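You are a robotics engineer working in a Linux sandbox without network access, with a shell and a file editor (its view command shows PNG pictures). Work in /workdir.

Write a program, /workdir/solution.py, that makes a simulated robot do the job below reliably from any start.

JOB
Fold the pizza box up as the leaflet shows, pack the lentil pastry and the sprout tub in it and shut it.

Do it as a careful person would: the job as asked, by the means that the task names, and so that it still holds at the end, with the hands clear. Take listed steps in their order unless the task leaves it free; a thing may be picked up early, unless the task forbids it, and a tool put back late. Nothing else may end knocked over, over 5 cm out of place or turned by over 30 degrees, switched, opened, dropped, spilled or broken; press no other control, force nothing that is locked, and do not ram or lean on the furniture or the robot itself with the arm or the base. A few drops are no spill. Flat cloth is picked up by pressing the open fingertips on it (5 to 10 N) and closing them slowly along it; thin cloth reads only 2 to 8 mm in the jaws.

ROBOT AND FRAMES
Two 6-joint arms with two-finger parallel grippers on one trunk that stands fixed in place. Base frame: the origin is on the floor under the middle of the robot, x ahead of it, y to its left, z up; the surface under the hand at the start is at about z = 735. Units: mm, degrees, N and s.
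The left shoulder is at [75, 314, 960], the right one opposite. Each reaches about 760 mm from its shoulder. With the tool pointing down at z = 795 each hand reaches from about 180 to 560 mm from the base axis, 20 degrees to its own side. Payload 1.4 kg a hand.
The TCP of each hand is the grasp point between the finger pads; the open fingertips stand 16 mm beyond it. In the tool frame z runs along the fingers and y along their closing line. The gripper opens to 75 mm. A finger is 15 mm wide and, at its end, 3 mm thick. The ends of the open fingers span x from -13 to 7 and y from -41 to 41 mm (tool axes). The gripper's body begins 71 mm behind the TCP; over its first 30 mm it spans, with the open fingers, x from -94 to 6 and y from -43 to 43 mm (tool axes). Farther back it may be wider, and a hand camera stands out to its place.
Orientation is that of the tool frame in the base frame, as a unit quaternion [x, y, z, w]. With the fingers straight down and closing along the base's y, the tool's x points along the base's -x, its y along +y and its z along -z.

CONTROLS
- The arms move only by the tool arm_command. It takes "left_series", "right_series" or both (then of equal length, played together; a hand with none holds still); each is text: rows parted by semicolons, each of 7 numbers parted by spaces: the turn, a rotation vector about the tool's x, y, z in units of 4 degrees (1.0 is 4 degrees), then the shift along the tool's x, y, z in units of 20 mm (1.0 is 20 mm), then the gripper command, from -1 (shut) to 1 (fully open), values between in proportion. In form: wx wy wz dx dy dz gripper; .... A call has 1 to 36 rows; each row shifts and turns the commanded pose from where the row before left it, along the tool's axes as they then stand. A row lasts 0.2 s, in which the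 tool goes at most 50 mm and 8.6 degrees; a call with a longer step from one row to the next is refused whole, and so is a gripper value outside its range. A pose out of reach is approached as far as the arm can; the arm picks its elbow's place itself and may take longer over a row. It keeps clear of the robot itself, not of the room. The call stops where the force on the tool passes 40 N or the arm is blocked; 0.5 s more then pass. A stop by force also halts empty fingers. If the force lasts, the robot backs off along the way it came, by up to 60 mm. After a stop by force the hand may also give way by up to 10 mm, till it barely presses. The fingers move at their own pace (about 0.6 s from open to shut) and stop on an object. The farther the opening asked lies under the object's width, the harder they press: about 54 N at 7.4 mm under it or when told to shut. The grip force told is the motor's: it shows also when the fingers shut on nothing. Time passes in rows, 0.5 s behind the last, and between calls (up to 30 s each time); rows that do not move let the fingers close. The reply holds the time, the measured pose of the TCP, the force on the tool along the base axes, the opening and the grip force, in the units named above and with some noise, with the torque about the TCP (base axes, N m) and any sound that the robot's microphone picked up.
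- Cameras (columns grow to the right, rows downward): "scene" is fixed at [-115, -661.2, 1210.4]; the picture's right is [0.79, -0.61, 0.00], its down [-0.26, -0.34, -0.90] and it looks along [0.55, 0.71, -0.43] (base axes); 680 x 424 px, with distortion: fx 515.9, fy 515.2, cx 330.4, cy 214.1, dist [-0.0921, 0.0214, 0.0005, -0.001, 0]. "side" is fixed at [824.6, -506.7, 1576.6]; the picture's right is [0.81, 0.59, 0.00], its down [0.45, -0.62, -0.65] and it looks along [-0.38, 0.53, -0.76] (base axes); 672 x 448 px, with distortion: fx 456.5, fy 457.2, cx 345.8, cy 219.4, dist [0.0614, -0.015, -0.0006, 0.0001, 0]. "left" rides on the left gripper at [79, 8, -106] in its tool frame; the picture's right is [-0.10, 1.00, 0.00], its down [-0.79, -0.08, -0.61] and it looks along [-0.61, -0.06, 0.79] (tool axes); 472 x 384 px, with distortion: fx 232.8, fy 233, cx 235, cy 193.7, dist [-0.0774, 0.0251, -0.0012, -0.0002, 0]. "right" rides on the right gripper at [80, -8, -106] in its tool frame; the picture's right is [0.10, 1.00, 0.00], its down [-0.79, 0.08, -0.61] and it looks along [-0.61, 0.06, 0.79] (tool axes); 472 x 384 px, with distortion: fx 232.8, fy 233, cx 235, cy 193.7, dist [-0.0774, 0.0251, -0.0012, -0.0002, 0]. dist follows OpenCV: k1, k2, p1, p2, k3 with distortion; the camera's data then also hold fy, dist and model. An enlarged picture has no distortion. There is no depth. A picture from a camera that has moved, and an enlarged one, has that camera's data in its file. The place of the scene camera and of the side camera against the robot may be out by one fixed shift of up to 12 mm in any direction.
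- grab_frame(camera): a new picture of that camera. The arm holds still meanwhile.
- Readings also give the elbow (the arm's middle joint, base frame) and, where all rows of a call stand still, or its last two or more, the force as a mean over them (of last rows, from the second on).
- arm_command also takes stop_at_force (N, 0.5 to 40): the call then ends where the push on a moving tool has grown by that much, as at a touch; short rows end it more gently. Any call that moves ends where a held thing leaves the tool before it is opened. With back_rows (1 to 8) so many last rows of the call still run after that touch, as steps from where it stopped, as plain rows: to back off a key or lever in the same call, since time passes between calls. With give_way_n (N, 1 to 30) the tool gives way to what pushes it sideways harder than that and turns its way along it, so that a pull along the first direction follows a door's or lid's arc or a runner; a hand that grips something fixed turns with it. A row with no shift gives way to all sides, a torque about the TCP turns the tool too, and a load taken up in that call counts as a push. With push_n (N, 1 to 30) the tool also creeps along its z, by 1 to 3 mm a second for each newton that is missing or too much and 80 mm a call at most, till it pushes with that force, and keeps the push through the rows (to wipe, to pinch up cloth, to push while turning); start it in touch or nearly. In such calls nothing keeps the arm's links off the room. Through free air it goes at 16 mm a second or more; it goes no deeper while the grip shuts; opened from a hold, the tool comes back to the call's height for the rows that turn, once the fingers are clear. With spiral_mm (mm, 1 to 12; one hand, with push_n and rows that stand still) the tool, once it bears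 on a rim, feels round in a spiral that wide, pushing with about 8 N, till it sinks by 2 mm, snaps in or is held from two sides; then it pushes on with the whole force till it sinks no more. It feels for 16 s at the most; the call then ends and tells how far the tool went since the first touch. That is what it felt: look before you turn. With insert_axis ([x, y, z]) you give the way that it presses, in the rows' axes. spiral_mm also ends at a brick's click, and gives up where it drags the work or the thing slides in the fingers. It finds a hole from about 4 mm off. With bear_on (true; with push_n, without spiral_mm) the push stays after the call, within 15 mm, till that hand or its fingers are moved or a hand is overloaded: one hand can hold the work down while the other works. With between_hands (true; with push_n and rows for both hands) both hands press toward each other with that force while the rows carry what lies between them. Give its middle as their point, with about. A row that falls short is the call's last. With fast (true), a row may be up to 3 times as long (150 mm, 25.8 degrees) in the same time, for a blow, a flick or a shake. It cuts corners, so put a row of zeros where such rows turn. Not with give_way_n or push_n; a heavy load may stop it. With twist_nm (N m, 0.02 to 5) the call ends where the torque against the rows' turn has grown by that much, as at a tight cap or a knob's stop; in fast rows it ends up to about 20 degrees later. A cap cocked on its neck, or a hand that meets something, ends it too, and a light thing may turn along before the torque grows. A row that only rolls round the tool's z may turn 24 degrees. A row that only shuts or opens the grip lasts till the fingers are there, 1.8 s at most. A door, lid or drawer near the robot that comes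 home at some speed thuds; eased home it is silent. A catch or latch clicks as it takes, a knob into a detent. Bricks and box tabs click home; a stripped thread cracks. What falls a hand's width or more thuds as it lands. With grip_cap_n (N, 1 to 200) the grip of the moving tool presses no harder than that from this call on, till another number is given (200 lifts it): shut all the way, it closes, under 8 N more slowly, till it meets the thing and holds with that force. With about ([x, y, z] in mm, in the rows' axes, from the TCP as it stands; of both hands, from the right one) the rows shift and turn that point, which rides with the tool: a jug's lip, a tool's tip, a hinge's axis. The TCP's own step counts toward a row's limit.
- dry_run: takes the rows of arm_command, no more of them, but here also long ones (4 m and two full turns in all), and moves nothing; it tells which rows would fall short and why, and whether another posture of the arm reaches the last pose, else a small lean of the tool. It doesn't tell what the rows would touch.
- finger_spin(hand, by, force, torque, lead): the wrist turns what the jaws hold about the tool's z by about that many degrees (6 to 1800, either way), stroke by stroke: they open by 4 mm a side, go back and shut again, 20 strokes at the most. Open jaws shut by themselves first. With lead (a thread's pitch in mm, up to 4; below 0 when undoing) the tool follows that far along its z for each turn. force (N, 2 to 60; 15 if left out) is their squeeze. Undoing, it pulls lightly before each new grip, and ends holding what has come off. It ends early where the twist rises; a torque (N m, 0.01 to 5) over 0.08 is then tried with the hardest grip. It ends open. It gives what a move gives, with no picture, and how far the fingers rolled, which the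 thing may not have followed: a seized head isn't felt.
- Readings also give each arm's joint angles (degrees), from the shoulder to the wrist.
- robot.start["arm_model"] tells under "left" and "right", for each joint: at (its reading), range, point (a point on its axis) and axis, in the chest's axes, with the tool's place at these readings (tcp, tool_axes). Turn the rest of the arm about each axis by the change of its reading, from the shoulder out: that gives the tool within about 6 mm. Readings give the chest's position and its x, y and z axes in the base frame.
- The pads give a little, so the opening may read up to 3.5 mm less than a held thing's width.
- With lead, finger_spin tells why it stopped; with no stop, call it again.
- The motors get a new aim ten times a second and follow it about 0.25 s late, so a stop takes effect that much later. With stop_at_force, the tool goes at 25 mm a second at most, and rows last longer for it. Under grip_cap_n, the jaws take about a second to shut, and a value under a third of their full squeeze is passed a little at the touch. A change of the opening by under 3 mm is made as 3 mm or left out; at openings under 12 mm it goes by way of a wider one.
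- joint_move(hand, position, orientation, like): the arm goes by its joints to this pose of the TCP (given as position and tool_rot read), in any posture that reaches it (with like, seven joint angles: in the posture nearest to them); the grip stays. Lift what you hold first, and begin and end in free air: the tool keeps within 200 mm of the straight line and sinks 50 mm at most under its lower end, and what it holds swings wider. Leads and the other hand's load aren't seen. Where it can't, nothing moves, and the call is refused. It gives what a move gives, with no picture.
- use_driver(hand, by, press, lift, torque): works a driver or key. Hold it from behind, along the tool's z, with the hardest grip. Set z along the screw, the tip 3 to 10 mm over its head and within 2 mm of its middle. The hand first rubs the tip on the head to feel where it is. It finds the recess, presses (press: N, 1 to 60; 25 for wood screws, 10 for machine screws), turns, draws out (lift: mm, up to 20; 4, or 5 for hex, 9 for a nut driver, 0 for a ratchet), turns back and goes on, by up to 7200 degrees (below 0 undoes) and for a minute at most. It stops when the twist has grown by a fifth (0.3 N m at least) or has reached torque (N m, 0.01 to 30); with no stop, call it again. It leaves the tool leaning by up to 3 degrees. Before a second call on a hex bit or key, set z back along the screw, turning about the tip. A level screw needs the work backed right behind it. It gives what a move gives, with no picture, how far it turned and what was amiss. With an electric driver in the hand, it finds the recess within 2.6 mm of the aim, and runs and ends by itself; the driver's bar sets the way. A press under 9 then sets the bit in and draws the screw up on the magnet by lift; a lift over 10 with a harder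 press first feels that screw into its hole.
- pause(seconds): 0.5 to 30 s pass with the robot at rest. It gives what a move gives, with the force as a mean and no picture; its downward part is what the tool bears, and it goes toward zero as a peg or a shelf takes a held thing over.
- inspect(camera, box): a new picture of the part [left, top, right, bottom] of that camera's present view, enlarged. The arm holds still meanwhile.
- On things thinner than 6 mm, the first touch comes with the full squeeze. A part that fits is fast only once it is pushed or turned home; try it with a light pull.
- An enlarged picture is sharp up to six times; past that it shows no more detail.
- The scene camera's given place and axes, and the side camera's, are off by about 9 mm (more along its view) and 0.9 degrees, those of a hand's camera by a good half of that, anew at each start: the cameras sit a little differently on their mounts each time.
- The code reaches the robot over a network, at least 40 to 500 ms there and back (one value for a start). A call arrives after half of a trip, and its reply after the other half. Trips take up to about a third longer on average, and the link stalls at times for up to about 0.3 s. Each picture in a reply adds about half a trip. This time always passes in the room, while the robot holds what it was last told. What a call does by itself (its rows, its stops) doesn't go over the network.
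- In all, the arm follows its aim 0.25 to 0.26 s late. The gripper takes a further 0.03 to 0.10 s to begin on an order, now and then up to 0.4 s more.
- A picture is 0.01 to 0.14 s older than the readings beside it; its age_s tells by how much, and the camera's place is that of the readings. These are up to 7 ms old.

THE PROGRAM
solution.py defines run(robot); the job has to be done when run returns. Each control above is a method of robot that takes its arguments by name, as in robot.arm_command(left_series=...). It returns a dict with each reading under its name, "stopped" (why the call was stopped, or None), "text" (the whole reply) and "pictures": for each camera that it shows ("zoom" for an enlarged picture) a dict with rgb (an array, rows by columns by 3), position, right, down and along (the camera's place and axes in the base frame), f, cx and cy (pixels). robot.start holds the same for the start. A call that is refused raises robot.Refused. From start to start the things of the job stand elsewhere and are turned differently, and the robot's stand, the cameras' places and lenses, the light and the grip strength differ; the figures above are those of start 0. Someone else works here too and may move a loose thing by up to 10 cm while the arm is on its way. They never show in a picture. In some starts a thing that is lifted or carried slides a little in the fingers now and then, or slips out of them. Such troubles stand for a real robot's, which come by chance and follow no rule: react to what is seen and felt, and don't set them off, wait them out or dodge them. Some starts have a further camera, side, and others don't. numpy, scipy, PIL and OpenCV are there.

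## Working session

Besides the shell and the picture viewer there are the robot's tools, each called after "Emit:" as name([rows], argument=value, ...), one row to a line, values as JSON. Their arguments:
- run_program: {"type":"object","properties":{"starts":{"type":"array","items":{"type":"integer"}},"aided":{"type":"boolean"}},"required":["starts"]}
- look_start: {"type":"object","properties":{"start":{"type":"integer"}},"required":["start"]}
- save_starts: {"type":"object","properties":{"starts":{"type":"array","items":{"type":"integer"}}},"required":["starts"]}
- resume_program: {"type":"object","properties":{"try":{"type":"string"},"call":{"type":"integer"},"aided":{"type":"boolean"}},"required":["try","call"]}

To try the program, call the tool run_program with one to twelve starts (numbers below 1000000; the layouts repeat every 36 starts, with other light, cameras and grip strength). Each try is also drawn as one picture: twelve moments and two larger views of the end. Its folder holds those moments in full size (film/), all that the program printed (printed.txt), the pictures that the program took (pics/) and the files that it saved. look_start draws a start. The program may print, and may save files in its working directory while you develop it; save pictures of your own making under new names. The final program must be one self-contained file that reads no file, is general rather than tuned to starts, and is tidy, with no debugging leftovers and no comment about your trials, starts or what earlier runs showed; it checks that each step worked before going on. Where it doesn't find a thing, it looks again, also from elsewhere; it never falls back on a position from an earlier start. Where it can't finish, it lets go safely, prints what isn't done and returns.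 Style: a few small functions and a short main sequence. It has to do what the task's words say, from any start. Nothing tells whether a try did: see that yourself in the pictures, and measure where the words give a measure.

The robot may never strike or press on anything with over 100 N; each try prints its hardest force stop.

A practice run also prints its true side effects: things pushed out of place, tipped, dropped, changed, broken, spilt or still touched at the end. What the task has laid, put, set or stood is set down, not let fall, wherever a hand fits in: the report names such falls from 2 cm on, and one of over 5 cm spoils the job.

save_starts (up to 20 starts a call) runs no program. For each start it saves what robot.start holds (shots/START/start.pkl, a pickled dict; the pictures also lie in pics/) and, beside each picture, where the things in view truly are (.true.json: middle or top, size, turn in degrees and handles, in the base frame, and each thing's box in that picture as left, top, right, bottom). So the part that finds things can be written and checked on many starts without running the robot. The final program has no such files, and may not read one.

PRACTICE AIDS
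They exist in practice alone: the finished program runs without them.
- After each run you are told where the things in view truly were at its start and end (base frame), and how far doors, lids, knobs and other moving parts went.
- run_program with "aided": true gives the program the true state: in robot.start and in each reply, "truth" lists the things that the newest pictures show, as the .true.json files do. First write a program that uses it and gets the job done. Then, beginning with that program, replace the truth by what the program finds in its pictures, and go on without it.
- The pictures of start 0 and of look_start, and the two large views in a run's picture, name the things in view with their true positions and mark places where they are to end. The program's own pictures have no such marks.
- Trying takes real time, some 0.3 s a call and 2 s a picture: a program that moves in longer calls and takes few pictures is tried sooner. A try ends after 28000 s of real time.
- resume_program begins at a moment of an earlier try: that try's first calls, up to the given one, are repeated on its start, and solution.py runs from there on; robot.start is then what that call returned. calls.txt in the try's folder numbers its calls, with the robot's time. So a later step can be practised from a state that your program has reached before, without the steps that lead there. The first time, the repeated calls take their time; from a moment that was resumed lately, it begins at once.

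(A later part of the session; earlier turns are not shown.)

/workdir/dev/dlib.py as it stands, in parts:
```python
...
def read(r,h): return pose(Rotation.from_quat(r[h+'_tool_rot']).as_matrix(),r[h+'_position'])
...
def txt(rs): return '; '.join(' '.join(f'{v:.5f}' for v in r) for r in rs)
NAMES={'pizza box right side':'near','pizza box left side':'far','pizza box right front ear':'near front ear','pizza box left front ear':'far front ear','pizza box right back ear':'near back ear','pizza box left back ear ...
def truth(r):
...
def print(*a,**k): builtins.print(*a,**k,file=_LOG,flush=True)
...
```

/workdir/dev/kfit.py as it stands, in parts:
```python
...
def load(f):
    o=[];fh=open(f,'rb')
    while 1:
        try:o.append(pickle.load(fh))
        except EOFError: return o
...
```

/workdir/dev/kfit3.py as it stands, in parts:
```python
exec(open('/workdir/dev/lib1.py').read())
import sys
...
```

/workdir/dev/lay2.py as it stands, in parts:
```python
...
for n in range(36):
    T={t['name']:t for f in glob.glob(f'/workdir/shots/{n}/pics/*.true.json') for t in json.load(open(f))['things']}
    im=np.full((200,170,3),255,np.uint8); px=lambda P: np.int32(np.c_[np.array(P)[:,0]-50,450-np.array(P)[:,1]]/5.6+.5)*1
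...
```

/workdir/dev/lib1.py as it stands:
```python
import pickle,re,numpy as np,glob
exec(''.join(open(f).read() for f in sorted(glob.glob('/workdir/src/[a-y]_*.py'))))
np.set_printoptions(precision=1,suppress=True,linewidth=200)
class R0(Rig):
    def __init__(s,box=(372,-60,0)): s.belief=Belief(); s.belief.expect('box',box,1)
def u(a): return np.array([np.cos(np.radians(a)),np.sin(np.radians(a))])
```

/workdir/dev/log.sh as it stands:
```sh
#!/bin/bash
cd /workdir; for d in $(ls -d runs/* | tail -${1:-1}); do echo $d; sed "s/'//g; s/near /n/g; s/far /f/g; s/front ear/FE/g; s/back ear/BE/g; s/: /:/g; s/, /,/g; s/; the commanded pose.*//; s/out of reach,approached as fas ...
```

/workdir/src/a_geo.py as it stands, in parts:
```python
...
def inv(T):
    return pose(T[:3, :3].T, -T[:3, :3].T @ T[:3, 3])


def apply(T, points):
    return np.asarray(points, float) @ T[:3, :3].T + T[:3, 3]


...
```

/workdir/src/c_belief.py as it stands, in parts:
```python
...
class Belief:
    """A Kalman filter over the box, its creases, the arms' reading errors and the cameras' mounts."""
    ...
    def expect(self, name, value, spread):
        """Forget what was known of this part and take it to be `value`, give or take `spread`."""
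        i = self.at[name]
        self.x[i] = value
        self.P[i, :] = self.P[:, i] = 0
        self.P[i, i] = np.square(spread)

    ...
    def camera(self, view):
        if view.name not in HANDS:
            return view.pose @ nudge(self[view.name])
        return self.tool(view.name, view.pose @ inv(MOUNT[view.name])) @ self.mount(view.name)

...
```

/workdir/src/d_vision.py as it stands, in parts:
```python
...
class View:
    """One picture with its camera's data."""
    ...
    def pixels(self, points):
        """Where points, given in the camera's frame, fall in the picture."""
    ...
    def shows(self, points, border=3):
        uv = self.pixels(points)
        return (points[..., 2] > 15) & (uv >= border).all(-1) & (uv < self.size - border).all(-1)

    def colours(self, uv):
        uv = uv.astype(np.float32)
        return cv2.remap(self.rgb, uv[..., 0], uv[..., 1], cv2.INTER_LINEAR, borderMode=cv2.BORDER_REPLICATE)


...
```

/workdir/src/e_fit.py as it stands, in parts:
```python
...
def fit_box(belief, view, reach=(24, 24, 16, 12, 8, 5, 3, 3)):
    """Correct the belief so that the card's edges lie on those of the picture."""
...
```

```bash
cd /workdir; for f in q2 q3 e24 e25 e26 e23 e22 e21; do echo "### $f"; cat dev/$f.py; done
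```

```text
### q2
from itertools import product
class Grasp:
    """A hand that holds a panel by its faces: the tips at a point of the flat blank, pointing along a heading."""
    def __init__(self,belief,name,hand,point,heading,side):
        self.belief,self.name,self.hand=belief,name,hand; self.desc=f'{name} {hand} {point} head {heading} side {side}'
        z=np.array([*u(heading),0]); R=np.column_stack([np.cross(side*Z,z),side*Z,z]); self.T=pose(R,(*point,CARD/2)-R@TIP)
    def pose(self,angles={},back=0):
        return self.belief.box()@panel_poses({**self.belief.angles(),**angles})[self.name]@self.T@pose(p=-Z*back)
    def path(self,keys,n=12):
        now=self.belief.angles(); out=[]
        for a,b in zip(keys,keys[1:]):
            out+=[self.pose({k:a.get(k,now[k])+(b.get(k,now[k])-a.get(k,now[k]))*s for k in {*a,*b}}) for s in np.linspace(0,1,n+1)[1:]]
        return out
def best_grasp(rig,name,hands,points,headings,keys):
    def merit(c):
        g,cost=c; room=rig.room(g.hand,[g.pose(keys[0],50),g.pose(keys[0])]+g.path(keys,4)); g.room=room
        return min(room,8)+room/30-cost
    g=max(((Grasp(rig.belief,name,h,p,a,side),i/2+abs(a-headings[0])/10) for h in hands for i,p in enumerate(points) for a in headings for side in (1,-1)),key=merit)[0]
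    print('grasp',g.desc,'room %.0f'%g.room); return g
def lag(rig,h,tag): print('   ',tag,h,'lag',(rig.told(h)-rig.tool(h))[:3,3].round(),'%.1f'%gap(rig.told(h),rig.tool(h))[1],'F',rig.force(h).round(),'o',rig.width(h),rig.now['stopped'] or '')
def look(rig,tag,upd=False,p=(0,-120,60),mm=260): return (sync if upd else show)(rig,tag,p,mm,BOTH)
def hold_front(rig):
    st=Stance(rig.belief,'front','left',1,0,0); T=st.pose(90,-3.4,18)
    rig.travel('left',[shifted(T,Z*50),T],36); rig.move('left',[T,T],0); lag(rig,'left','pinch'); return T
def raise_lid(rig,T):
    b=rig.belief; B=b.box(); keys=[{'back':22,'lid':5,'flap':5},{'back':90,'lid':14,'flap':8},{'back':48,'lid':3,'flap':0}]
    g=best_grasp(rig,'flap',('right',),[(0,-330)],(90,75,105,60,120),keys)
    tilt=lambda a: B@about((0,END_Y+CARD/2,0),turn(X,-a))@inv(B)
    rig.go('left',[tilt(a)@T for a in (5,10,14)]); look(rig,'tilted')
    G=tilt(14)@g.pose({'back':-4,'lid':-2,'flap':12})
    rig.travel('right',[G@pose(p=-Z*50),G],70); rig.move('right',[G,G,G],0); lag(rig,'right','flap'); look(rig,'gripped')
    rig.play({'left':[(tilt(14*(1-s))@T,0) for s in np.linspace(0,1,8)],'right':[(tilt(14*(1-s))@g.pose({'back':-4+26*s,'lid':-2+7*s,'flap':12-7*s}),0) for s in np.linspace(0,1,8)]}); look(rig,'level')
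    rig.move('right',g.path(keys[:2],14)); lag(rig,'right','up'); lag(rig,'left','up'); look(rig,'up')
    rig.robot.pause(seconds=4); rig.move('right',g.path(keys[1:],8))
    rig.play({'right':[(g.pose(keys[2]),40),(g.pose(keys[2]),60),(g.pose(keys[2],55),60)]}); b.expect('back',46,6); look(rig,'rest',True)
def carry_box(rig,place):
    D=pose(turn(Z,place[2]),(*place[:2],TABLE))@inv(rig.belief.box()); T=rig.tool('left')
    rig.go('left',[between(T,D@T,k) for k in (.25,.5,.75,1)],step=12); rig.belief.expect('box',place,[3,3,2]); look(rig,'carried',True)
def roll_wing(rig,s,top=162):
    carry_box(rig,{NEAR:(445,10,-13),FAR:(400,10,-28)}[s]); b=rig.belief; h='right'
    name=SIDE[s]+' wing'; back=b['back'][0]; th=b[name][0]
    def plan(lean,pre):
        g=Grasp(b,name,h,(s*112,-276),90+s*lean,s)
        keys=[{name:th+pre,'back':back-9*u(pre)[1]},{name:top,'back':{NEAR:60,FAR:85}[s]-b['lid'][0]},{name:.62*(top-16),'back':{NEAR:45,FAR:45}[s]}]
        room=rig.room(h,[g.pose(keys[0],60),g.pose(keys[0]),g.pose(keys[2],80)]+g.path(keys,4))
        return min(room,10)-pre/15-abs(lean-10)/5,g,keys,room
    _,g,keys,room=max((plan(l,p) for l in (10,15,20) for p in (0,15,30,45,60)),key=lambda c:c[0]); print(g.desc,keys[0],room)
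    G=g.pose(keys[0])
    rig.travel(h,[g.pose(keys[0],60),G],50,height=200); rig.move(h,[G]*3,0); lag(rig,h,'gripped'); look(rig,'gripped')
    rig.move(h,g.path(keys[:2],20)); lag(rig,h,'top'); look(rig,'top'); rig.robot.pause(seconds=5)
    rig.move(h,g.path(keys[1:],9)); rig.play({h:[(g.pose(keys[2]),20),(g.pose(keys[2]),24),(g.pose(keys[2],85),24)]})
    rig.belief.expect(name,90,6); look(rig,'rest',True)
def bend_flap(rig,top=115):
    carry_box(rig,(372,-50,0))
    back=rig.belief['back'][0]; keys=[{},{'flap':top,'back':22},{'flap':.62*(top-16),'back':back}]
    g=best_grasp(rig,'flap',('right',),[(0,-330)],(90,75,105,60,120),keys); h=g.hand
    rig.travel(h,[g.pose({},60),g.pose()],50,height=240); rig.move(h,[g.pose()]*3,0); lag(rig,h,'gripped'); look(rig,'gripped')
    rig.move(h,g.path(keys[:2],16)); lag(rig,h,'top'); look(rig,'top')
    rig.move(h,g.path(keys[1:],9)); rig.play({h:[(g.pose(keys[2]),20),(g.pose(keys[2]),40),(g.pose(keys[2],60),40)]})
    rig.belief.expect('flap',60,6); look(rig,'rest',True)
### q3
def spanning(st,outer,inner):
    d=np.subtract(outer,inner); o=np.hypot(*d)
    return st.pose(90+np.degrees(np.arctan2(d[1],d[0])),*outer,o/2),o
def on_lid(back,lid,s): return WALL*u(back)+s*u(back+lid)+CARD/2*u(back+lid-90)
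def close_lid(rig):
    b=rig.belief; back0,lid0,a0=(b[n][0] for n in ('back','lid','flap'))
    F=Stance(b,'front','left',1,0,0)
    keys=[(back0,lid0,155,42),(50,10,150,45),(70,12,140,50),(90,14,110,55),(90,28,80,55),(90,42,60,55),(90,54,55,55),(90,62,55,55),(90,62,55,55)]
    def track(st): return [(st.pose(e,*on_lid(bk,l,s),-3),0) for bk,l,s,e in keys]
    st=best_stance(rig,'back',(0,),range(-30,31,10),lambda s:[T for T,_ in track(s)]+[s.pose(50,2,25,-3)],('right',)); K=track(st)
    print(desc(st),rig.room('right',[T for T,_ in K]))
    T=F.pose(50,2,14,-3); rig.travel('left',[T@pose(p=-Z*30),T],0)
    out,up=on_lid(back0,lid0,155)+14*u(back0+lid0-90); T=st.pose(42,out,up,-3)
    rig.travel('right',[T@pose(p=-Z*60),T],0,height=240)
    lead(rig,'right',K,2,lambda i:(note(rig,st,'key %d'%i,-3),look(rig,'   ')))
    save(rig,'over'); tuck_flap(rig,st)
def tuck_flap(rig,st):
    b=rig.belief; F=Stance(b,'front','left',1,0,0); look(rig,'over',True); F.locate(); st.locate()
    def on(psi,s,depth): return np.array([-2*END_Y,WALL])+(LID+s)*u(psi)+depth*u(psi-90)
    def jaws(psi,s,depth,s2): return spanning(F,on(psi,s,depth),on(psi,s2,-CARD/2))
    K=[(F.pose(85,*on(p,-25,-CARD/2),-33),66) for p in (38,30,22,17)]
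    rig.travel('left',[K[0][0]],K[0][1],height=190); rig.play({'left':K[1:]},step=10); note(rig,F,'ridge',K[0][1]/2); look(rig,'   ')
    rig.move('right',[shifted(rig.told('right'),Z*15),st.pose(50,25,75,-3),st.pose(50,22,30,-3)],step=15); look(rig,'   ')
    lead(rig,'right',[(st.pose(50,k,30,-3),0) for k in (8,2.5,1.5)],1); note(rig,st,'backstop',-3); look(rig,'   ')
    K=[jaws(*k) for k in ((17,25,20,-25),(17,14,25,-25),(17,5,27,-30),(17,-4,27,-38),(17,-12,27,-45),(17,-14,27,-47),(14,-14,27,-47),(11,-12,27,-47))]
    lead(rig,'left',K,1,lambda i:(note(rig,F,'key %d'%i,rig.width('left')/2),look(rig,'   ',False,(0,0,50),170)) if i%2 else None)
    K=[jaws(*k) for k in ((10,-2,12,-47),(8,10,0,-47),(4,12,-10,-47),(0,12,-12,-47),(-1.5,12,-12,-47))]
    lead(rig,'left',K,2,lambda i:(note(rig,F,'down %d'%i,-rig.width('left')/2),look(rig,'   ',False,(0,0,50),170)))
    save(rig,'in')
    rig.robot.pause(seconds=5); rig.move('right',[st.pose(50,30,40,-3)]); rig.move('left',[shifted(rig.tool('left'),Z*z) for z in (5,50)],step=8); look(rig,'free',False,(0,0,50),170)
    rig.park('left'); rig.park('right'); rig.robot.pause(seconds=20); look(rig,'later',True,(0,0,50),170); save(rig,'shut')
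### e24
def run(robot):
    rig=resume(robot); look(rig,'start',True)
    roll_wing(rig,NEAR); bend_flap(rig)
    T=rig.told('left'); rig.play({'left':[(T,20),(T,30),(shifted(T,Z*60),30)]}); look(rig,'flap',True); save(rig,'flap')
    close_lid(rig)
### e25
def run(robot):
    rig=resume(robot); tuck_flap(rig,Stance(rig.belief,'back','right',-1,0,0))
### e26
def run(robot):
    rig=resume(robot); rig.park('left'); look(rig,'start',True)
    raise_wall(rig,NEAR); raise_wall(rig,FAR); look(rig,'walls',True); save(rig,'walls')
### e23
def run(robot):
    rig=resume(robot); look(rig,'start',True)
    T=hold_front(rig); raise_lid(rig,T); save(rig,'lid')
    for s in (NEAR,FAR): roll_wing(rig,s)
    save(rig,'wings'); bend_flap(rig)
    T=rig.told('left'); rig.play({'left':[(T,20),(T,30),(shifted(T,Z*60),30)]}); rig.park('left'); look(rig,'end',True); save(rig,'flap')
### e22
def run(robot):
    rig=resume(robot); sync(rig,'start',cams=BOTH)
    plant(rig,'right',-30,press=27,lean=20); sync(rig,'held',cams=BOTH); clamp_front(rig)
    unplant(rig,'right'); rig.park('right'); rig.park('left'); sync(rig,'end',cams=BOTH); save(rig,'front')
### e21
def run(robot):
    rig=Rig(robot); rnd=np.random.default_rng(1); out=[]
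    def row(A,B):
        D=inv(A)@B; return " ".join(f"{v:.5f}" for v in (*rotvec(D[:3,:3])/4,*D[:3,3]/20,-1))
    def some(h,p):
        sg=-arm_base(h)[0]
        R=turn(X,-sg*rnd.uniform(-10,40))@turn(Y,-rnd.uniform(-20,30))@turn(Z,rnd.uniform(-110,110))@DOWN
        return pose(R,p)
    while len(out)<500:
        p=np.array([rnd.uniform(250,500),rnd.uniform(-120,130),rnd.uniform(755,800)])
        a=rnd.uniform(-110,110); q=p+rnd.uniform(60,260)*np.array([np.sin(np.radians(a)),-np.cos(np.radians(a)),0]); q[2]=rnd.uniform(755,800)+rnd.choice([0,0,0,150])
        A,B=some('left',p),some('right',q)
        if min(rig.room('left',[A]),rig.room('right',[B]))<8 or not -15<hands_apart(A,[B])<90: continue
        r=robot.dry_run(left_series=row(rig.aim['left'],A)+';'+row(A,A),right_series=row(A,A)+';'+row(rig.aim['right'],B))
        out.append((A,B,r['text']))
    pickle.dump(out,open('pairs.pkl','wb'))
```

```bash
cd /workdir; for f in e17 e18 e19 e20 p4 p5; do echo "### $f"; cat dev/$f.py; done; ls runs | tail -30; ls runs/057*; cat dev/top.py dev/rect.py dev/mont.py
```

```text
### e17
def run(robot):
    rig=resume(robot); sync(rig,'start',cams=('scene','side'))
    plant(rig,'right',-50)
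    for s in (NEAR,FAR): push_ear(rig,'left',s,1)
    unplant(rig,'right'); rig.park('right'); save(rig,'fe')
    plant(rig,'left',50)
    for s in (NEAR,FAR): push_ear(rig,'right',s,-1)
    unplant(rig,'left'); rig.park('right'); rig.park('left'); sync(rig,'end',cams=('scene','side')); save(rig,'ears')
### e18
def run(robot):
    rig=resume(robot); sync(rig,'start',cams=('scene','side'))
    for s in ('far','near'): pinch_fold(rig,s,(-30,0,30),hands=('right',))
    save(rig,'walls')
    for e,holder,y in ((-1,'left',165),(1,'right',-220)):
        plant(rig,holder,y,press=18)
        for s in (NEAR,FAR): roll_ear(rig,OTHER[holder],s,e)
        unplant(rig,holder); rig.park(holder)
    sync(rig,'ears',cams=('scene','side')); rig.park('left'); plant(rig,'right',-30,press=27,lean=20); save(rig,'ears')
    edge_lift(rig); save(rig,'held')
    roll_front(rig); unplant(rig,'right'); rig.park('right'); rig.park('left'); sync(rig,'end',cams=('scene','side')); save(rig,'front')
### e19
def run(robot):
    rig=resume(robot); sync(rig,'start',cams=('scene','side'))
    roll_front(rig); unplant(rig,'right'); rig.park('right'); rig.park('left'); sync(rig,'end',cams=('scene','side')); save(rig,'front')
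### e20
def run(robot):
    rig=resume(robot); sync(rig,'start')
    drag(rig,(372,-62,0)); rig.park('right'); save(rig,'dragged')
    for s in (NEAR,FAR): raise_wall(rig,s)
    rig.park('left'); sync(rig,'end',cams=('scene','side')); save(rig,'walls')
### p4
def u(a): return np.array([np.cos(np.radians(a)),np.sin(np.radians(a))])
def lead(rig,h,track,chunk=3,log=None):
    off=np.zeros(3)
    for i in range(0,len(track),chunk):
        part=track[i:i+chunk]
        rig.play({h:[(shifted(T,off),o) for T,o in part]},step=10)
        off=np.clip(off+.8*(part[-1][0][:3,3]-rig.tool(h)[:3,3]),-20,20)
        if log: log(i+len(part)-1)
        if rig.now['stopped']: break
    return off
def roll_front(rig,h='left'):
    a0=(rig.belief['top'][0]+rig.belief['inner'][0])/2
    f0=rig.belief['front'][0]
    def P(f,t,i,r): return WALL*u(f)+6.7*u(f+t)+r*u(f+t+i)+CARD/2*u(f+t+i-90)
    keys=[(f0,a0,a0,30,55,0,-3),(f0+5,10,10,26,55,0,-3),(30,14,14,22,57,0,-3),(42,14,14,17,60,0,-3),(57,14,14,13,65,0,-3),(73,14,14,12,70,0,-3),(88,18,14,12,75,0,-3),
          (90,35,14,12,75,0,-3),(90,50,14,12,75,14,-3),(90,65,14,12,75,28,-2),(90,80,14,12,75,38,-2),(90,92,14,15,75,38,-1),(90,95,20,24,75,38,0),(90,95,35,30,76,38,0),(90,95,50,33,80,32,0),(90,92,65,35,84,26,0),(90,90,72,36,87,20,0)]
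    def track(st): return [(st.pose(e,*P(f,t,i,r),-o/2+d),o) for f,t,i,r,e,o,d in keys]
    st=best_stance(rig,'front',(0,),range(-30,31,10),lambda s:[T for T,_ in track(s)],(h,)); K=track(st)
    print('front',desc(st),'room %.0f'%rig.room(h,[T for T,_ in K]))
    out,up=P(f0,a0,a0,30); up=max(5,up-12)
    rig.travel(h,[st.pose(55,out+35,up+20,-3),st.pose(55,out+25,up,-3)],0); rig.move(h,[st.pose(55,out,up+4,-3)],step=8); note(rig,st,'under',-3)
    def log(i): note(rig,st,'key %d want %s'%(i+1,P(*keys[i+1][:4]).round()),-rig.width(h)/2+keys[i+1][6]); peek(rig,st,'    ',cams=('scene','side'))
    lead(rig,h,K[1:],2,log)
    T=st.pose(90,-3.4,12)
    rig.play({h:[(T,16),(T,0),(T,0)]},step=6); note(rig,st,'pinched'); peek(rig,st,'    ',cams=('scene','side'))
    rig.play({h:[(T,30),(T,30),(shifted(T,Z*70),30)]})
### p5
def pinch_fold(rig,name,alongs,top=162,hands=HANDS,hold=5,press=18):
    th=rig.belief[name][0]; L=panel_length(name); e=116; d=u(e-90); edge=L*u(th)
    a=min(44,(70-edge@d)/d[0])
    e1=122; d1=u(e1-90); w=u(top); n=u(top-90)
    o1=(CARD/2+a*n[0]-CARD/2*n[1])/(d1@n)
    st=best_stance(rig,name,alongs,range(-20,21,10),lambda s:[s.pose(e,-a,up,-37) for up in (-8,40)]+[s.pose(e1,-a,-8,-o1/2)],hands); h=st.hand
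    print('pinch',desc(st),'from %.0f a %.0f o %.0f'%(th,a,o1),'room %.0f'%rig.room(h,[st.pose(e1,-a,-8,-o1/2)]))
    T=lambda e,up,o,k=0: st.pose(e,*(np.array([-a,CARD/2+up])+k*u(e)),-o/2)
    rig.travel(h,[T(e,4,75,30),T(e,4,75,4)],75)
    up=-press/2.4; rig.move(h,[T(e,up,75)],step=6); up+=(rig.force(h)[2]-press)/2.5; note(rig,st,'planted',-37.5)
    K=[(T(ee,up,o),o) for ee,o in zip(np.linspace(e,e1,14),np.linspace(75,o1,14))]
    rig.play({h:K}); note(rig,st,'top',-rig.width(h)/2); peek(rig,st,'  top',cams=('scene','side'))
    rig.robot.pause(seconds=hold)
    rig.play({h:K[::-2]+[K[0],(T(e,4,75),75),(T(e,4,75,50),75)]}); peek(rig,st,'  rest',True,('scene','side'))
def edge_lift(rig,h='left',top=45):
    st=best_stance(rig,'front',(0,),(0,),lambda s:[s.pose(90,100,0)],(h,))
    def E(f,deep): b=min(f,12)*.6; return (WALL*u(f)+6.7*u(f+b)+(45.3-deep)*u(f+2*b))
    T=lambda p: st.pose(90,*p,-3)
    rig.travel(h,[T((104,30)),T((104,6))],0); rig.move(h,[T((104,-4))],step=4); note(rig,st,'down',-3)
    rig.move(h,[T((87,z)) for z in (-4,-3,-2,-1,0,1,2,3,4,6,8)]); note(rig,st,'bit',-3); peek(rig,st,'  bit',cams=('scene','side'))
    rig.move(h,[T(E(f,11)+(0,1)) for f in np.linspace(6,top,10)]); note(rig,st,'top',-3); peek(rig,st,'  top',cams=('scene','side'))
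    rig.move(h,[T(E(f,d)) for f,d in ((35,8),(27,4),(20,0),(18,-12))]); peek(rig,st,'  rest',True,('scene','side'))
028_start32
029_start32
030_start32
031_start32
032_start32
033_start32
034_start32
035_start32
036_start32
037_start32
038_start32
039_start32
040_start32
041_start32
042_start32
043_start32
044_start32
045_start32
046_start32
047_start32
048_start32
049_start32
050_start32
051_start32
052_start32
053_start32
054_start32
055_start32
056_start32
057_start32
calls.txt
film
film.png
log.txt
pics
printed.txt
raw.pkl
solution.py
spy.txt
walls.pkl
import sys,pickle
for f in ('a_geo','b_kin','c_belief','d_vision'): exec(open(f'src/{f}.py').read())
import importlib.util
sys.path.insert(0,'dev'); import lay
ims=[]
for n in map(int,sys.argv[1:]):
    s=pickle.load(open(f'shots/{n}/start.pkl','rb')); v=View('side',s['pictures']['side'])
    sc=.33; xs=np.arange(900,0,-1/sc); ys=np.arange(600,-800,-1/sc)
    Yy,Xx=np.meshgrid(ys,xs); P=apply(inv(v.pose),np.stack([Xx,Yy,0*Xx+735],-1))
    im=np.uint8(v.colours(v.pixels(P))*v.shows(P)[...,None]).copy()
    for h in HANDS:
        b=arm_base(h)[1]; c=(int((600-b[1])*sc),int((900-b[0])*sc)); cv2.circle(im,c,int(500*sc),(0,0,255),1); cv2.circle(im,c,4,(255,0,0),-1)
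    cv2.putText(im,str(n),(5,20),0,.7,(255,255,0),2); ims.append(im)
W=np.vstack([np.hstack(ims[i:i+3]) for i in range(0,len(ims),3)])
cv2.imwrite('dev/m.png',W[...,::-1])
import numpy as np, json, cv2
from PIL import Image
def load(f):
    c=json.load(open(f+'.json')); c={k:(np.array(v) if isinstance(v,list) else v) for k,v in c.items()}; c['rgb']=np.array(Image.open(f+'.png').convert('RGB')); return c
def proj(c,P):
    d=P-c['position']; z=d@c['along']; return np.stack([c['cx']+c['f']*(d@c['right'])/z,c['cy']+c['f']*(d@c['down'])/z],-1)
a=np.radians(-1.3); R=np.array([[np.cos(a),-np.sin(a),0],[np.sin(a),np.cos(a),0],[0,0,1]])
s=3
ys=np.arange(-380,220,1/s); xs=np.arange(-160,160,1/s)
Y,X=np.meshgrid(ys,xs)
P=np.stack([X,Y,0*X+3],-1)@R.T+[452,-78,735]
out=np.zeros(X.shape+(3,),np.uint8)
for n,lo,hi in (('001',40,999),('002',-140,40),('003',-999,-140)):
    c=load(f'runs/005_start4/pics/{n}_zoom'); uv=proj(c,P).astype(np.float32)
    im=cv2.remap(c['rgb'],uv[...,0],uv[...,1],cv2.INTER_CUBIC); m=(Y>=lo)&(Y<hi); out[m]=im[m]
for y in range(-350,220,50): cv2.line(out,(int((y+380)*s),0),(int((y+380)*s),15),(255,0,0)); cv2.putText(out,str(y),(int((y+380)*s),30),0,.5,(255,0,0))
for x in range(-150,160,50): cv2.line(out,(0,int((x+160)*s)),(15,int((x+160)*s)),(255,0,0)); cv2.putText(out,str(x),(15,int((x+160)*s)),0,.5,(255,0,0))
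Image.fromarray(out).save('dev/m.png')
import sys
from PIL import Image
# usage: mont.py cols scale files...
cols=int(sys.argv[1]); sc=float(sys.argv[2]); fs=sys.argv[3:]
ims=[Image.open(f).convert('RGB') for f in fs]
ims=[i.resize((int(i.width*sc),int(i.height*sc)),Image.LANCZOS) for i in ims]
w=max(i.width for i in ims); h=max(i.height for i in ims)
W=Image.new('RGB',(w*cols,h*((len(ims)+cols-1)//cols)))
for k,i in enumerate(ims): W.paste(i,(w*(k%cols),h*(k//cols)))
W.save('/workdir/dev/m.png'); print(W.size)
```

View /workdir/start0/pics/000_scene.png

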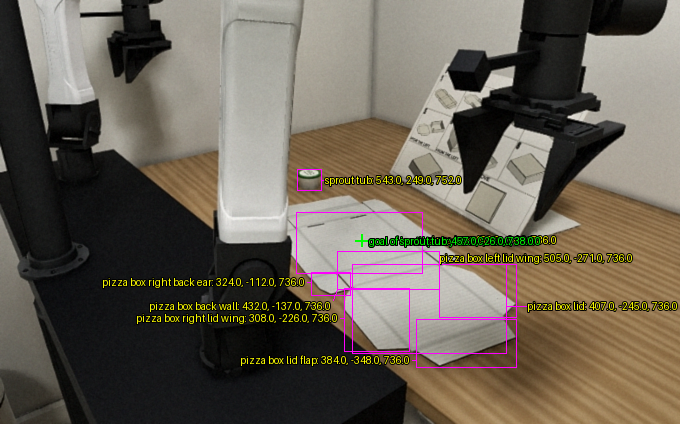

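```bash
cd /workdir; ls runs/057*/pics | head -8; ls runs/057*/pics | tail -4; ls runs/048*/pics/*.png | tail -3; ls runs/032*/pics/*.png | head -14; ls runs/045*/pics/*.png | tail -2;  ls runs/040*/pics/*.png | tail -2
```

```text
066_zoom.json
066_zoom.png
067_zoom.json
067_zoom.png
078_zoom.json
078_zoom.png
080_zoom.json
080_zoom.png
225_zoom.json
225_zoom.png
226_zoom.json
226_zoom.png
runs/048_start32/pics/720_zoom.png
runs/048_start32/pics/729_zoom.png
runs/048_start32/pics/730_zoom.png
runs/032_start32/pics/000_left.png
runs/032_start32/pics/000_right.png
runs/032_start32/pics/000_scene.png
runs/032_start32/pics/000_side.png
runs/032_start32/pics/002_zoom.png
runs/032_start32/pics/003_right.png
runs/032_start32/pics/005_zoom.png
runs/032_start32/pics/006_right.png
runs/032_start32/pics/009_zoom.png
runs/032_start32/pics/010_right.png
runs/032_start32/pics/017_zoom.png
runs/032_start32/pics/018_left.png
runs/032_start32/pics/022_zoom.png
runs/032_start32/pics/023_left.png
runs/045_start32/pics/526_zoom.png
runs/045_start32/pics/527_zoom.png
runs/040_start32/pics/403_zoom.png
runs/040_start32/pics/404_zoom.png
```

```bash
cd /workdir; python3 dev/mont.py 2 0.8 runs/057*/pics/225_zoom.png runs/040*/pics/404_zoom.png runs/045*/pics/526_zoom.png runs/032*/pics/003_right.png runs/032*/pics/018_left.png runs/032*/pics/000_left.png
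```

```text
(1088, 1074)
```

View /workdir/dev/m.png

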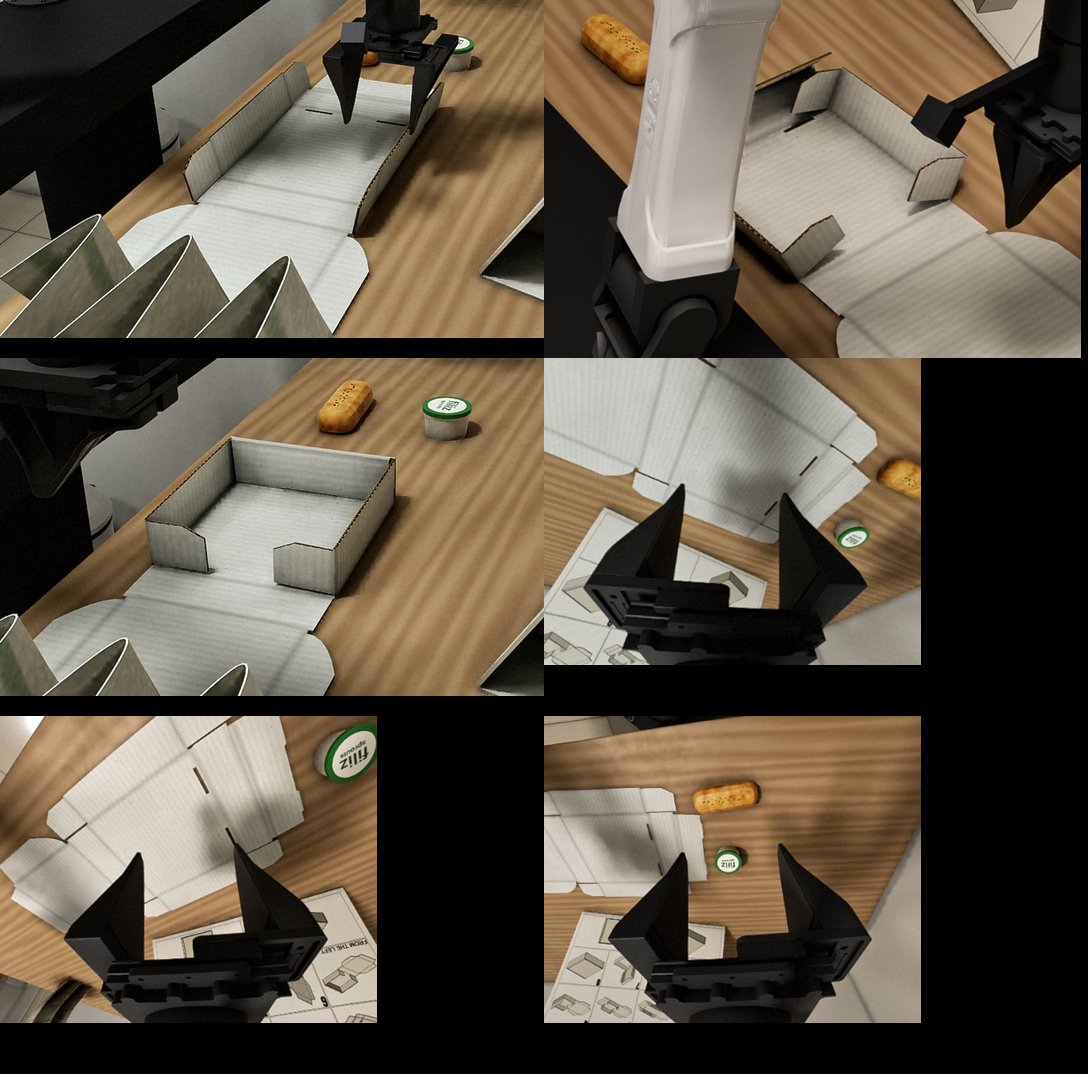

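```bash
cd /workdir; cat > dev/lay3.py <<'E'
exec(open('/workdir/dev/lib1.py').read())
import json
for n in range(36):
    s=pickle.load(open(f'shots/{n}/start.pkl','rb'))
    T={t['name']:t for f in glob.glob(f'shots/{n}/pics/*.true.json') for t in json.load(open(f))['things']}
    xs=np.arange(100,900,3.); ys=np.arange(-800,700,3.); Xx,Yy=np.meshgrid(xs,ys); W=np.zeros(Xx.shape,bool)
    for c in ('side','left','right'):
        if c not in s['pictures']: continue
        v=View(c,s['pictures'][c]); P=apply(inv(v.pose),np.stack([Xx,Yy,0*Xx+735],-1)); im=v.colours(v.pixels(P))
        W|=v.shows(P)&(im[...,2]<.62*im[...,0])&(im[...,0]>60)
    W=cv2.morphologyEx(np.uint8(W),cv2.MORPH_OPEN,np.ones((5,5)))>0
    e=[int(xs[W[np.searchsorted(ys,y)].argmax()]) for y in (-400,-50,150,320)]
    other={k:[round(v) for v in (t.get('centre') or t.get('top'))[:2]] for k,t in T.items() if not k.startswith(('pizza','goal'))}
    print(n,e,int(ys[W[:,100]].max()),[round(v) for v in T['pizza box']['centre'][:2]],round(T['pizza box']['yaw']%360-180),*[f'{k[:6]}{v}'.replace(' ','') for k,v in other.items()])
E
python3 dev/lay3.py
```

```text
0 [250, 238, 241, 238] 634 [458, -24] -13 lentil[396,270] sprout[543,249]
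1 [100, 313, 358, 337] 412 [508, -192] -3 lentil[459,140] sprout[558,76]
2 [175, 208, 199, 244] 472 [405, -171] -7 lentil[358,93] sprout[460,123]
3 [265, 211, 208, 181] 658 [443, -20] 3 lentil[318,246] sprout[475,250]
4 [265, 598, 265, 259] 592 [452, -78] -1 lentil[352,186] sprout[504,222]
5 [280, 310, 319, 313] 463 [515, -180] -2 lentil[402,122] sprout[571,140]
6 [196, 199, 199, 199] 592 [447, -69] -11 lentil[358,202] sprout[471,216]
7 [208, 259, 256, 256] 514 [469, -141] -19 lentil[380,144] sprout[513,114]
8 [340, 589, 298, 259] 649 [459, -26] -3 lentil[419,259] sprout[550,248]
9 [553, 178, 187, 223] 406 [395, -236] 10 lentil[271,89] sprout[446,68]
10 [268, 514, 211, 208] 616 [408, -42] 9 lentil[320,252] sprout[474,246]
11 [100, 100, 100, 382] 526 [462, -93] -5 lentil[353,211] sprout[520,181]
12 [100, 304, 313, 304] 586 [501, -88] 12 lentil[429,225] sprout[601,161]
13 [286, 253, 253, 259] 427 [473, -244] -6 lentil[352,35] sprout[543,70]
14 [172, 169, 172, 172] 538 [383, -71] 13 lentil[280,239] sprout[401,179]
15 [262, 265, 292, 256] 562 [456, -83] -8 lentil[394,227] sprout[535,170]
16 [193, 277, 241, 211] 559 [442, -81] 11 lentil[351,235] sprout[500,196]
17 [190, 184, 184, 184] 559 [444, -94] 12 lentil[324,207] sprout[452,178]
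18 [241, 244, 235, 241] 508 [476, -174] 9 lentil[404,85] sprout[531,89]
19 [169, 181, 184, 199] 442 [367, -239] 1 lentil[269,35] sprout[400,64]
20 [250, 250, 247, 280] 385 [457, -226] -2 lentil[359,34] sprout[544,46]
21 [259, 304, 292, 262] 586 [474, -83] -20 lentil[417,220] sprout[547,221]
22 [532, 211, 238, 205] 415 [409, -186] -3 lentil[306,124] sprout[458,75]
23 [781, 250, 226, 238] 466 [477, -187] 2 lentil[409,91] sprout[557,119]
24 [250, 319, 319, 295] 523 [463, -129] -18 lentil[360,138] sprout[531,177]
25 [226, 280, 265, 259] 550 [452, -132] 2 lentil[371,158] sprout[511,155]
26 [265, 238, 241, 241] 454 [457, -185] 6 lentil[350,91] sprout[520,124]
27 [319, 316, 373, 322] 643 [489, -32] 2 lentil[365,288] sprout[501,264]
28 [553, 277, 247, 241] 568 [421, -85] 7 lentil[318,221] sprout[486,199]
29 [826, 217, 277, 211] 490 [430, -190] 2 lentil[318,91] sprout[461,95]
30 [262, 253, 259, 262] 658 [457, -28] -2 lentil[409,275] sprout[533,253]
31 [142, 289, 310, 289] 418 [528, -180] -9 lentil[453,108] sprout[574,137]
32 [202, 223, 205, 232] 649 [417, -25] -5 lentil[325,228] sprout[452,219]
33 [199, 199, 199, 214] 529 [432, -132] -3 lentil[343,158] sprout[462,161]
34 [241, 265, 232, 223] 523 [409, -45] 8 lentil[351,260] sprout[454,251]
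35 [223, 184, 220, 235] 502 [425, -177] 7 lentil[335,87] sprout[467,125]
```

```bash
cd /workdir; cat > dev/lay3.py <<'E'
exec(open('/workdir/dev/lib1.py').read())
import json
out=[]
for n in range(36):
    s=pickle.load(open(f'shots/{n}/start.pkl','rb'))
    T={t['name']:t for f in glob.glob(f'shots/{n}/pics/*.true.json') for t in json.load(open(f))['things']}
    box=[*T['pizza box']['centre'][:2],T['pizza box']['yaw']%360-180]
    xs=np.arange(100,900,2.); ys=np.arange(-800,700,2.); Xx,Yy=np.meshgrid(xs,ys)
    c='side' if 'side' in s['pictures'] else 'scene'
    b=Belief(); b.expect('box',box,.3); v=View(c,s['pictures'][c]); res,i=fit_box(b,v)
    P=apply(inv(b.camera(v)),np.stack([Xx,Yy,0*Xx+735],-1)); im=v.colours(v.pixels(P))
    W=v.shows(P)&(im[...,2]<.62*im[...,0])&(im[...,0]>60)
    W=cv2.morphologyEx(np.uint8(W),cv2.MORPH_OPEN,np.ones((5,5)))>0
    e=np.array([xs[r.argmax()] for r in W if r.any()])
    out.append(f"{n}:{c[:2]} edge {np.percentile(e,10):.0f},{np.percentile(e,40):.0f} end {ys[W[:,150]].max():.0f} bx {box[0]:.0f}")
for i in range(0,36,3): print(' | '.join(out[i:i+3]))
E
python3 dev/lay3.py; python3 dev/top.py 1 5 27 20 12 19 2>&1 | tail -1
```

```text
0:si edge 266,270 end 612 bx 458 | 1:si edge 318,602 end 260 bx 508 | 2:si edge 184,280 end 476 bx 405
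3:si edge 206,210 end 624 bx 443 | 4:si edge 260,268 end 560 bx 452 | 5:si edge 298,300 end 422 bx 515
6:si edge 210,214 end 454 bx 447 | 7:si edge 214,252 end 276 bx 469 | 8:si edge 258,290 end 624 bx 459
9:si edge 178,274 end 232 bx 395 | 10:si edge 210,218 end 622 bx 408 | 11:si edge 268,312 end 490 bx 462
12:si edge 312,314 end 572 bx 501 | 13:si edge 248,252 end 424 bx 473 | 14:si edge 164,164 end 388 bx 383
15:si edge 262,266 end 562 bx 456 | 16:si edge 216,221 end 536 bx 442 | 17:si edge 210,214 end 428 bx 444
18:si edge 246,250 end 466 bx 476 | 19:si edge 150,194 end 416 bx 367 | 20:si edge 252,256 end 372 bx 457
21:si edge 270,274 end 570 bx 474 | 22:si edge 202,204 end 240 bx 409 | 23:si edge 250,258 end 468 bx 477
24:si edge 238,278 end 514 bx 463 | 25:si edge 234,270 end 532 bx 452 | 26:si edge 258,262 end 132 bx 457
27:si edge 266,332 end 614 bx 489 | 28:si edge 216,220 end 572 bx 421 | 29:si edge 218,222 end 466 bx 430
30:si edge 260,260 end 624 bx 457 | 31:si edge 292,298 end 216 bx 528 | 32:si edge 210,226 end 624 bx 417
33:si edge 206,208 end 416 bx 432 | 34:si edge 214,222 end 462 bx 409 | 35:si edge 172,212 end 470 bx 425
```

```bash
cd /workdir; dev/log.sh 1 130 | head -70
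```

```text
runs/057_start32

start [382,-52,-2,737,0] {}
nright side 1 along -20 lean 0 22.749847987237388
 planted e 88.8 at -16.9 -1.7| +4 +11 -14 o 74.9 g 0.2 F [1 0 25] 
 # 12 stopped in row 4 (right hand):the force on the tool passed its limit at 40 N (the readings are from after the stop)
 closed e 87.9 at -17.3 1.3| +0 +0 +0 o 66.6 g 0.2 F [2 3 4] stopped in row 4 (right hand):the force on the tool passed its limit 
 tilted e 115.5 at -15.1 -0.2| -5 -19 -18 o 44.6 g 0.0 F [-1 0 24]  {} {}
 # 17 stopped in row 1 (right hand):the force on the tool passed its limit at 40 N (the readings are from after the stop)
 closed e 87.9 at -15.1 0.9| +0 +0 +0 o 69.5 g 0.7 F [-0 -2 10] stopped in row 1 (right hand):the force on the tool passed its lim
 tilted e 116.2 at -11.5 -1.4| -6 -24 -17 o 50.0 g 0.2 F [-1 -2 28]  [379,-53,-1,736,0] {} {}
 closed e 89.2 at -9.5 -5.6| +3 +8 -10 o 64.8 g 10.2 F [5 -3 32] 
 tilted e 115.9 at -11.0 -1.2| -5 -24 -17 o 43.6 g 0.1 F [-2 -3 28]  {near:4} {}
 closed e 90.3 at -9.2 -5.6| +2 +5 -10 o 64.4 g 11.0 F [6 -3 31] 
 tilted e 117.4 at -11.6 -2.1| -7 -32 -20 o 60.8 g 9.8 F [-3 -4 31]  {near:41} {near:16}
 # 32 stopped in row 3 (right hand):the force on the tool passed its limit at 41 N (the readings are from after the stop)
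 over e 97.0 at -7.3 0.3| +0 +0 +0 o 60.5 g 0.2 F [1 -4 15] stopped in row 3 (right hand):the force on the tool passed its limit a [377,-54,-1,736,0] {}
 rest [382,-55,-1,736,0] {}
nright side 1 along -20 lean 0 22.78917050387274
 planted e 89.0 at -19.1 -3.5| +3 +12 -12 o 74.5 g 0.1 F [1 -3 30] 
 # 42 stopped in row 2 (right hand):the force on the tool passed its limit at 40 N (the readings are from after the stop)
 closed e 87.9 at -21.5 1.0| +0 +0 +0 o 71.3 g 0.0 F [0 0 8] stopped in row 2 (right hand):the force on the tool passed its limit 
 tilted e 116.7 at -14.7 -2.2| -6 -25 -19 o 56.9 g 8.3 F [-1 -2 30]  {near:57} {near:26}
 # 47 stopped in row 1 (right hand):the force on the tool passed its limit at 40 N (the readings are from after the stop)
 closed e 88.0 at -16.0 0.4| +0 +0 +0 o 68.4 g 0.9 F [0 -1 13] stopped in row 1 (right hand):the force on the tool passed its limi
 tilted e 117.0 at -12.5 -3.4| -6 -27 -18 o 52.9 g 6.4 F [-2 -3 30]  [380,-56,-1,736,0] {near:65}
 # 50 stopped in row 4 (right hand):the force on the tool passed its limit at 42 N (the readings are from after the stop) {near:30}
 closed e 89.1 at -11.4 -5.7| +3 +10 -11 o 58.7 g 6.7 F [2 -3 36] 
 # 53 stopped in row 3 (right hand):the force on the tool passed its limit at 42 N (the readings are from after the stop)
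 squeezed e 92.4 at -16.9 0.1| +0 +0 +0 o 64.1 g 0.1 F [3 -2 14] stopped in row 3 (right hand):the force on the tool passed its li
 tilted e 116.8 at -11.3 -1.8| -6 -29 -20 o 49.7 g 8.2 F [-4 -4 32]  [381,-60,-1,736,0] {near:65}
 # 56 stopped in row 4 (right hand):the force on the tool passed its limit at 42 N (the readings are from after the stop) [382,-62,-1,736,0] {near:32}
 closed e 89.1 at -9.0 -5.7| +3 +7 -11 o 55.4 g 4.5 F [1 -1 33] 
 squeezed e 92.0 at -9.3 -5.5| +0 -4 -10 o 45.0 g 7.0 F [-1 1 36] 
 squeezed e 92.0 at -9.2 -5.4| -0 -4 -10 o 31.3 g 2.9 F [4 1 34] 
 squeezed e 91.8 at -9.7 -5.4| -1 -5 -10 o 17.3 g 3.2 F [3 0 33] 
 over e 118.8 at -11.3 -1.1| -9 -37 -26 o 11.9 g 6.4 F [-3 -2 28]  {near:120}
 rest {near:61}
nright side 1 along -20 lean 0 23.63961859566426
 half e 119.2 at -42.1 -0.3| -5 -24 -22 o 38.5 g 0.1 F [2 0 21]  [378,-61,-1,736,0] {near:120}
 top e 113.9 at -9.2 9.6| -7 -28 -20 o 23.8 g 4.0 F [-3 -2 20] 
 inner e 113.9 at -30.9 -0.1| -7 -29 -17 o 23.8 g 4.0 F [-3 -2 20]  {near:136,nFE:-2,nBE:-2}
 rest {near:78}
fright side -1 along -20 lean 0 12.925410341513777
 planted e 87.5 at -20.6 -2.5| -0 -3 -20 o 74.5 g 0.1 F [1 -0 25] 
 closed e 87.4 at -21.8 -3.4| -1 -3 -20 o 67.0 g 6.0 F [5 1 26] 
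 tilted e 114.6 at -21.2 -2.8| -8 -34 -23 o 46.8 g 0.0 F [0 -1 25]  [380,-62,-1,736,0] {far:13} {}
 closed e 87.9 at -18.9 -3.3| -1 -5 -20 o 62.6 g 11.0 F [4 2 26] 
 tilted e 115.8 at -22.1 -3.2| -10 -41 -25 o 57.2 g 6.4 F [1 -1 26]  {far:53} {far:17}
 closed e 88.3 at -18.9 -3.4| -2 -8 -20 o 61.9 g 11.1 F [1 0 26] 
 tilted e 116.1 at -19.5 -2.8| -10 -42 -26 o 53.6 g 8.1 F [4 0 24]  {far:55} {far:24}
 closed e 88.7 at -16.1 -3.4| -2 -8 -20 o 56.5 g 12.1 F [5 1 25] 
 tilted e 117.0 at -15.3 -2.9| -11 -46 -26 o 46.8 g 7.2 F [2 -2 21]  {far:60} [378,-62,0,736,0] {far:28}
 over e 121.8 at -16.5 -3.2| -16 -65 -34 o 49.3 g 7.0 F [9 -2 20]  [376,-61,0,736,0] {far:49}
 rest {far:28}
fright side -1 along -20 lean 0 14.355492999015262
 planted e 87.4 at -29.1 -3.2| -0 +1 -19 o 74.5 g 0.1 F [-1 -0 27] 
 closed e 87.3 at -30.1 -4.7| -0 -1 -19 o 67.7 g 9.5 F [3 -0 30] 
 tilted e 114.7 at -31.2 -5.0| -8 -34 -21 o 50.4 g 3.4 F [-2 -2 27]  {far:80} {far:39}
 closed e 87.2 at -28.2 -4.6| -0 -1 -19 o 58.0 g 1.4 F [3 2 30] 
 squeezed e 89.5 at -29.7 -5.6| -2 -10 -17 o 44.3 g 1.5 F [2 2 30] 
 squeezed e 89.8 at -29.9 -5.5| -3 -12 -17 o 30.2 g 1.9 F [2 1 27] 
 over e 116.1 at -31.4 -5.9| -10 -39 -25 o 18.7 g 6.6 F [-1 -3 26]  {far:126}
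 rest {far:62}
fright side -1 along -20 lean 0 14.355492999015262
 half e 115.7 at -47.7 -2.4| -8 -32 -19 o 43.9 g 0.0 F [0 -1 23]  [379,-62,-1,736,0] {far:112}
 top e 108.6 at -12.6 7.8| -9 -33 -21 o 29.5 g 3.7 F [0 1 19] 
 inner e 108.6 at -40.6 -1.6| -9 -34 -17 o 29.5 g 3.7 F [0 1 19]  {far:136,fFE:-2,fBE:-2}
 rest {far:78}
walls {}
```

```bash
cd /workdir; df -h . | tail -1; nproc; du -sh runs; cat runs/057*/pics/066_zoom.json | tr -d ' \n' | cut -c1-500; echo; python3 - <<'E'
import json,glob
for f in sorted(glob.glob('/workdir/shots/32/pics/*left.true.json')):
    for t in json.load(open(f))['things']:
        if not t['name'].startswith('pizza box '): print(t)
E
mkdir -p dev/old; cp -r src dev/old/src_ctx6; cat runs/052*/log.txt | cut -c1-150 | sed "s/'//g" | head -40
```

```text
/dev/vda        252G  2.3G   79G   3% /
2
662M	runs
{"position":[704.0,-813.0,1212.9],"right":[0.9457,0.3249,0.0],"down":[0.1429,-0.4159,-0.8981],"along":[-0.2918,0.8494,-0.4397],"f":1040.1,"cx":470.4,"cy":131.6,"age_s":0.103}

{'name': 'pizza box', 'centre': [417.0, -25.0, 736.0], 'size': [173.0, 183.0, 3.0], 'yaw': 175.0, 'tilt': 0, 'foot_top_z': [735.0, 738.0], 'box': [20, 120, 152, 209]}
{'name': 'lentil pastry', 'centre': [325.0, 228.0, 749.0], 'size': [116.0, 44.0, 29.0], 'yaw': -87.0, 'tilt': 0, 'foot_top_z': [735.0, 764.0], 'box': [186, 81, 267, 122]}
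{'name': 'sprout tub', 'centre': [452.0, 219.0, 752.0], 'size': [56.0, 56.0, 34.0], 'yaw': -93.0, 'tilt': 0, 'foot_top_z': [735.0, 769.0], 'box': [214, 162, 247, 198]}
over [372, -46, -1, 736, 0] {front: 90, top: 82, inner: 97, back: 90, lid: 59, flap: 57, near: 89, near back ear: 90, near wing: 91,
   ridge e 84.5 at 22.8 86.2 | told +0 +1 +1 o 65.5 g 0.3 F [-1. -2.  0.] 
     {lid: 72, flap: 50}
     {}
   backstop e 49.8 at 2.0 30.2 | told +0 +1 -0 o 0.0 g 44.1 F [ 1.  2. -0.] 
     {}
   key 1 e 73.2 at 2.9 79.0 | told -0 -1 +1 o 46.4 g 0.4 F [-3. -4. -1.] 
    [372, -44, -1, 736, 0] {lid: 74, flap: 57}
   key 3 e 68.3 at -10.3 71.6 | told -1 -5 +2 o 43.9 g 0.7 F [4. 3. 1.] 
    [372, -49, -1, 736, 0] {flap: 77, near front ear: 90}
   key 5 e 68.3 at -21.2 69.5 | told -2 -8 +2 o 43.9 g 1.4 F [4. 1. 1.] 
     {back: 86, lid: 78, flap: 97, far back ear: 90}
   key 7 e 64.2 at -20.3 52.7 | told -2 -7 +4 o 43.9 g 1.8 F [ 2. -4.  1.] 
     {lid: 84, flap: 99}
   down 1 e 95.7 at -62.2 68.0 | told +1 +4 -1 o 56.9 g 0.1 F [5. 6. 2.] 
     {flap: 91}
   down 3 e 99.8 at -57.3 48.3 | told +0 +3 +1 o 59.8 g 0.0 F [-4. -2.  2.] 
    [373, -45, -1, 736, 0] {back: 88, lid: 93, flap: 87}
   down 4 e 98.3 at -56.8 46.6 | told +0 +3 +1 o 59.8 g 0.5 F [-1.  0.  2.] 
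     {}
SAVED in call 650
free  {}
later  {}
SAVED shut call 664
```

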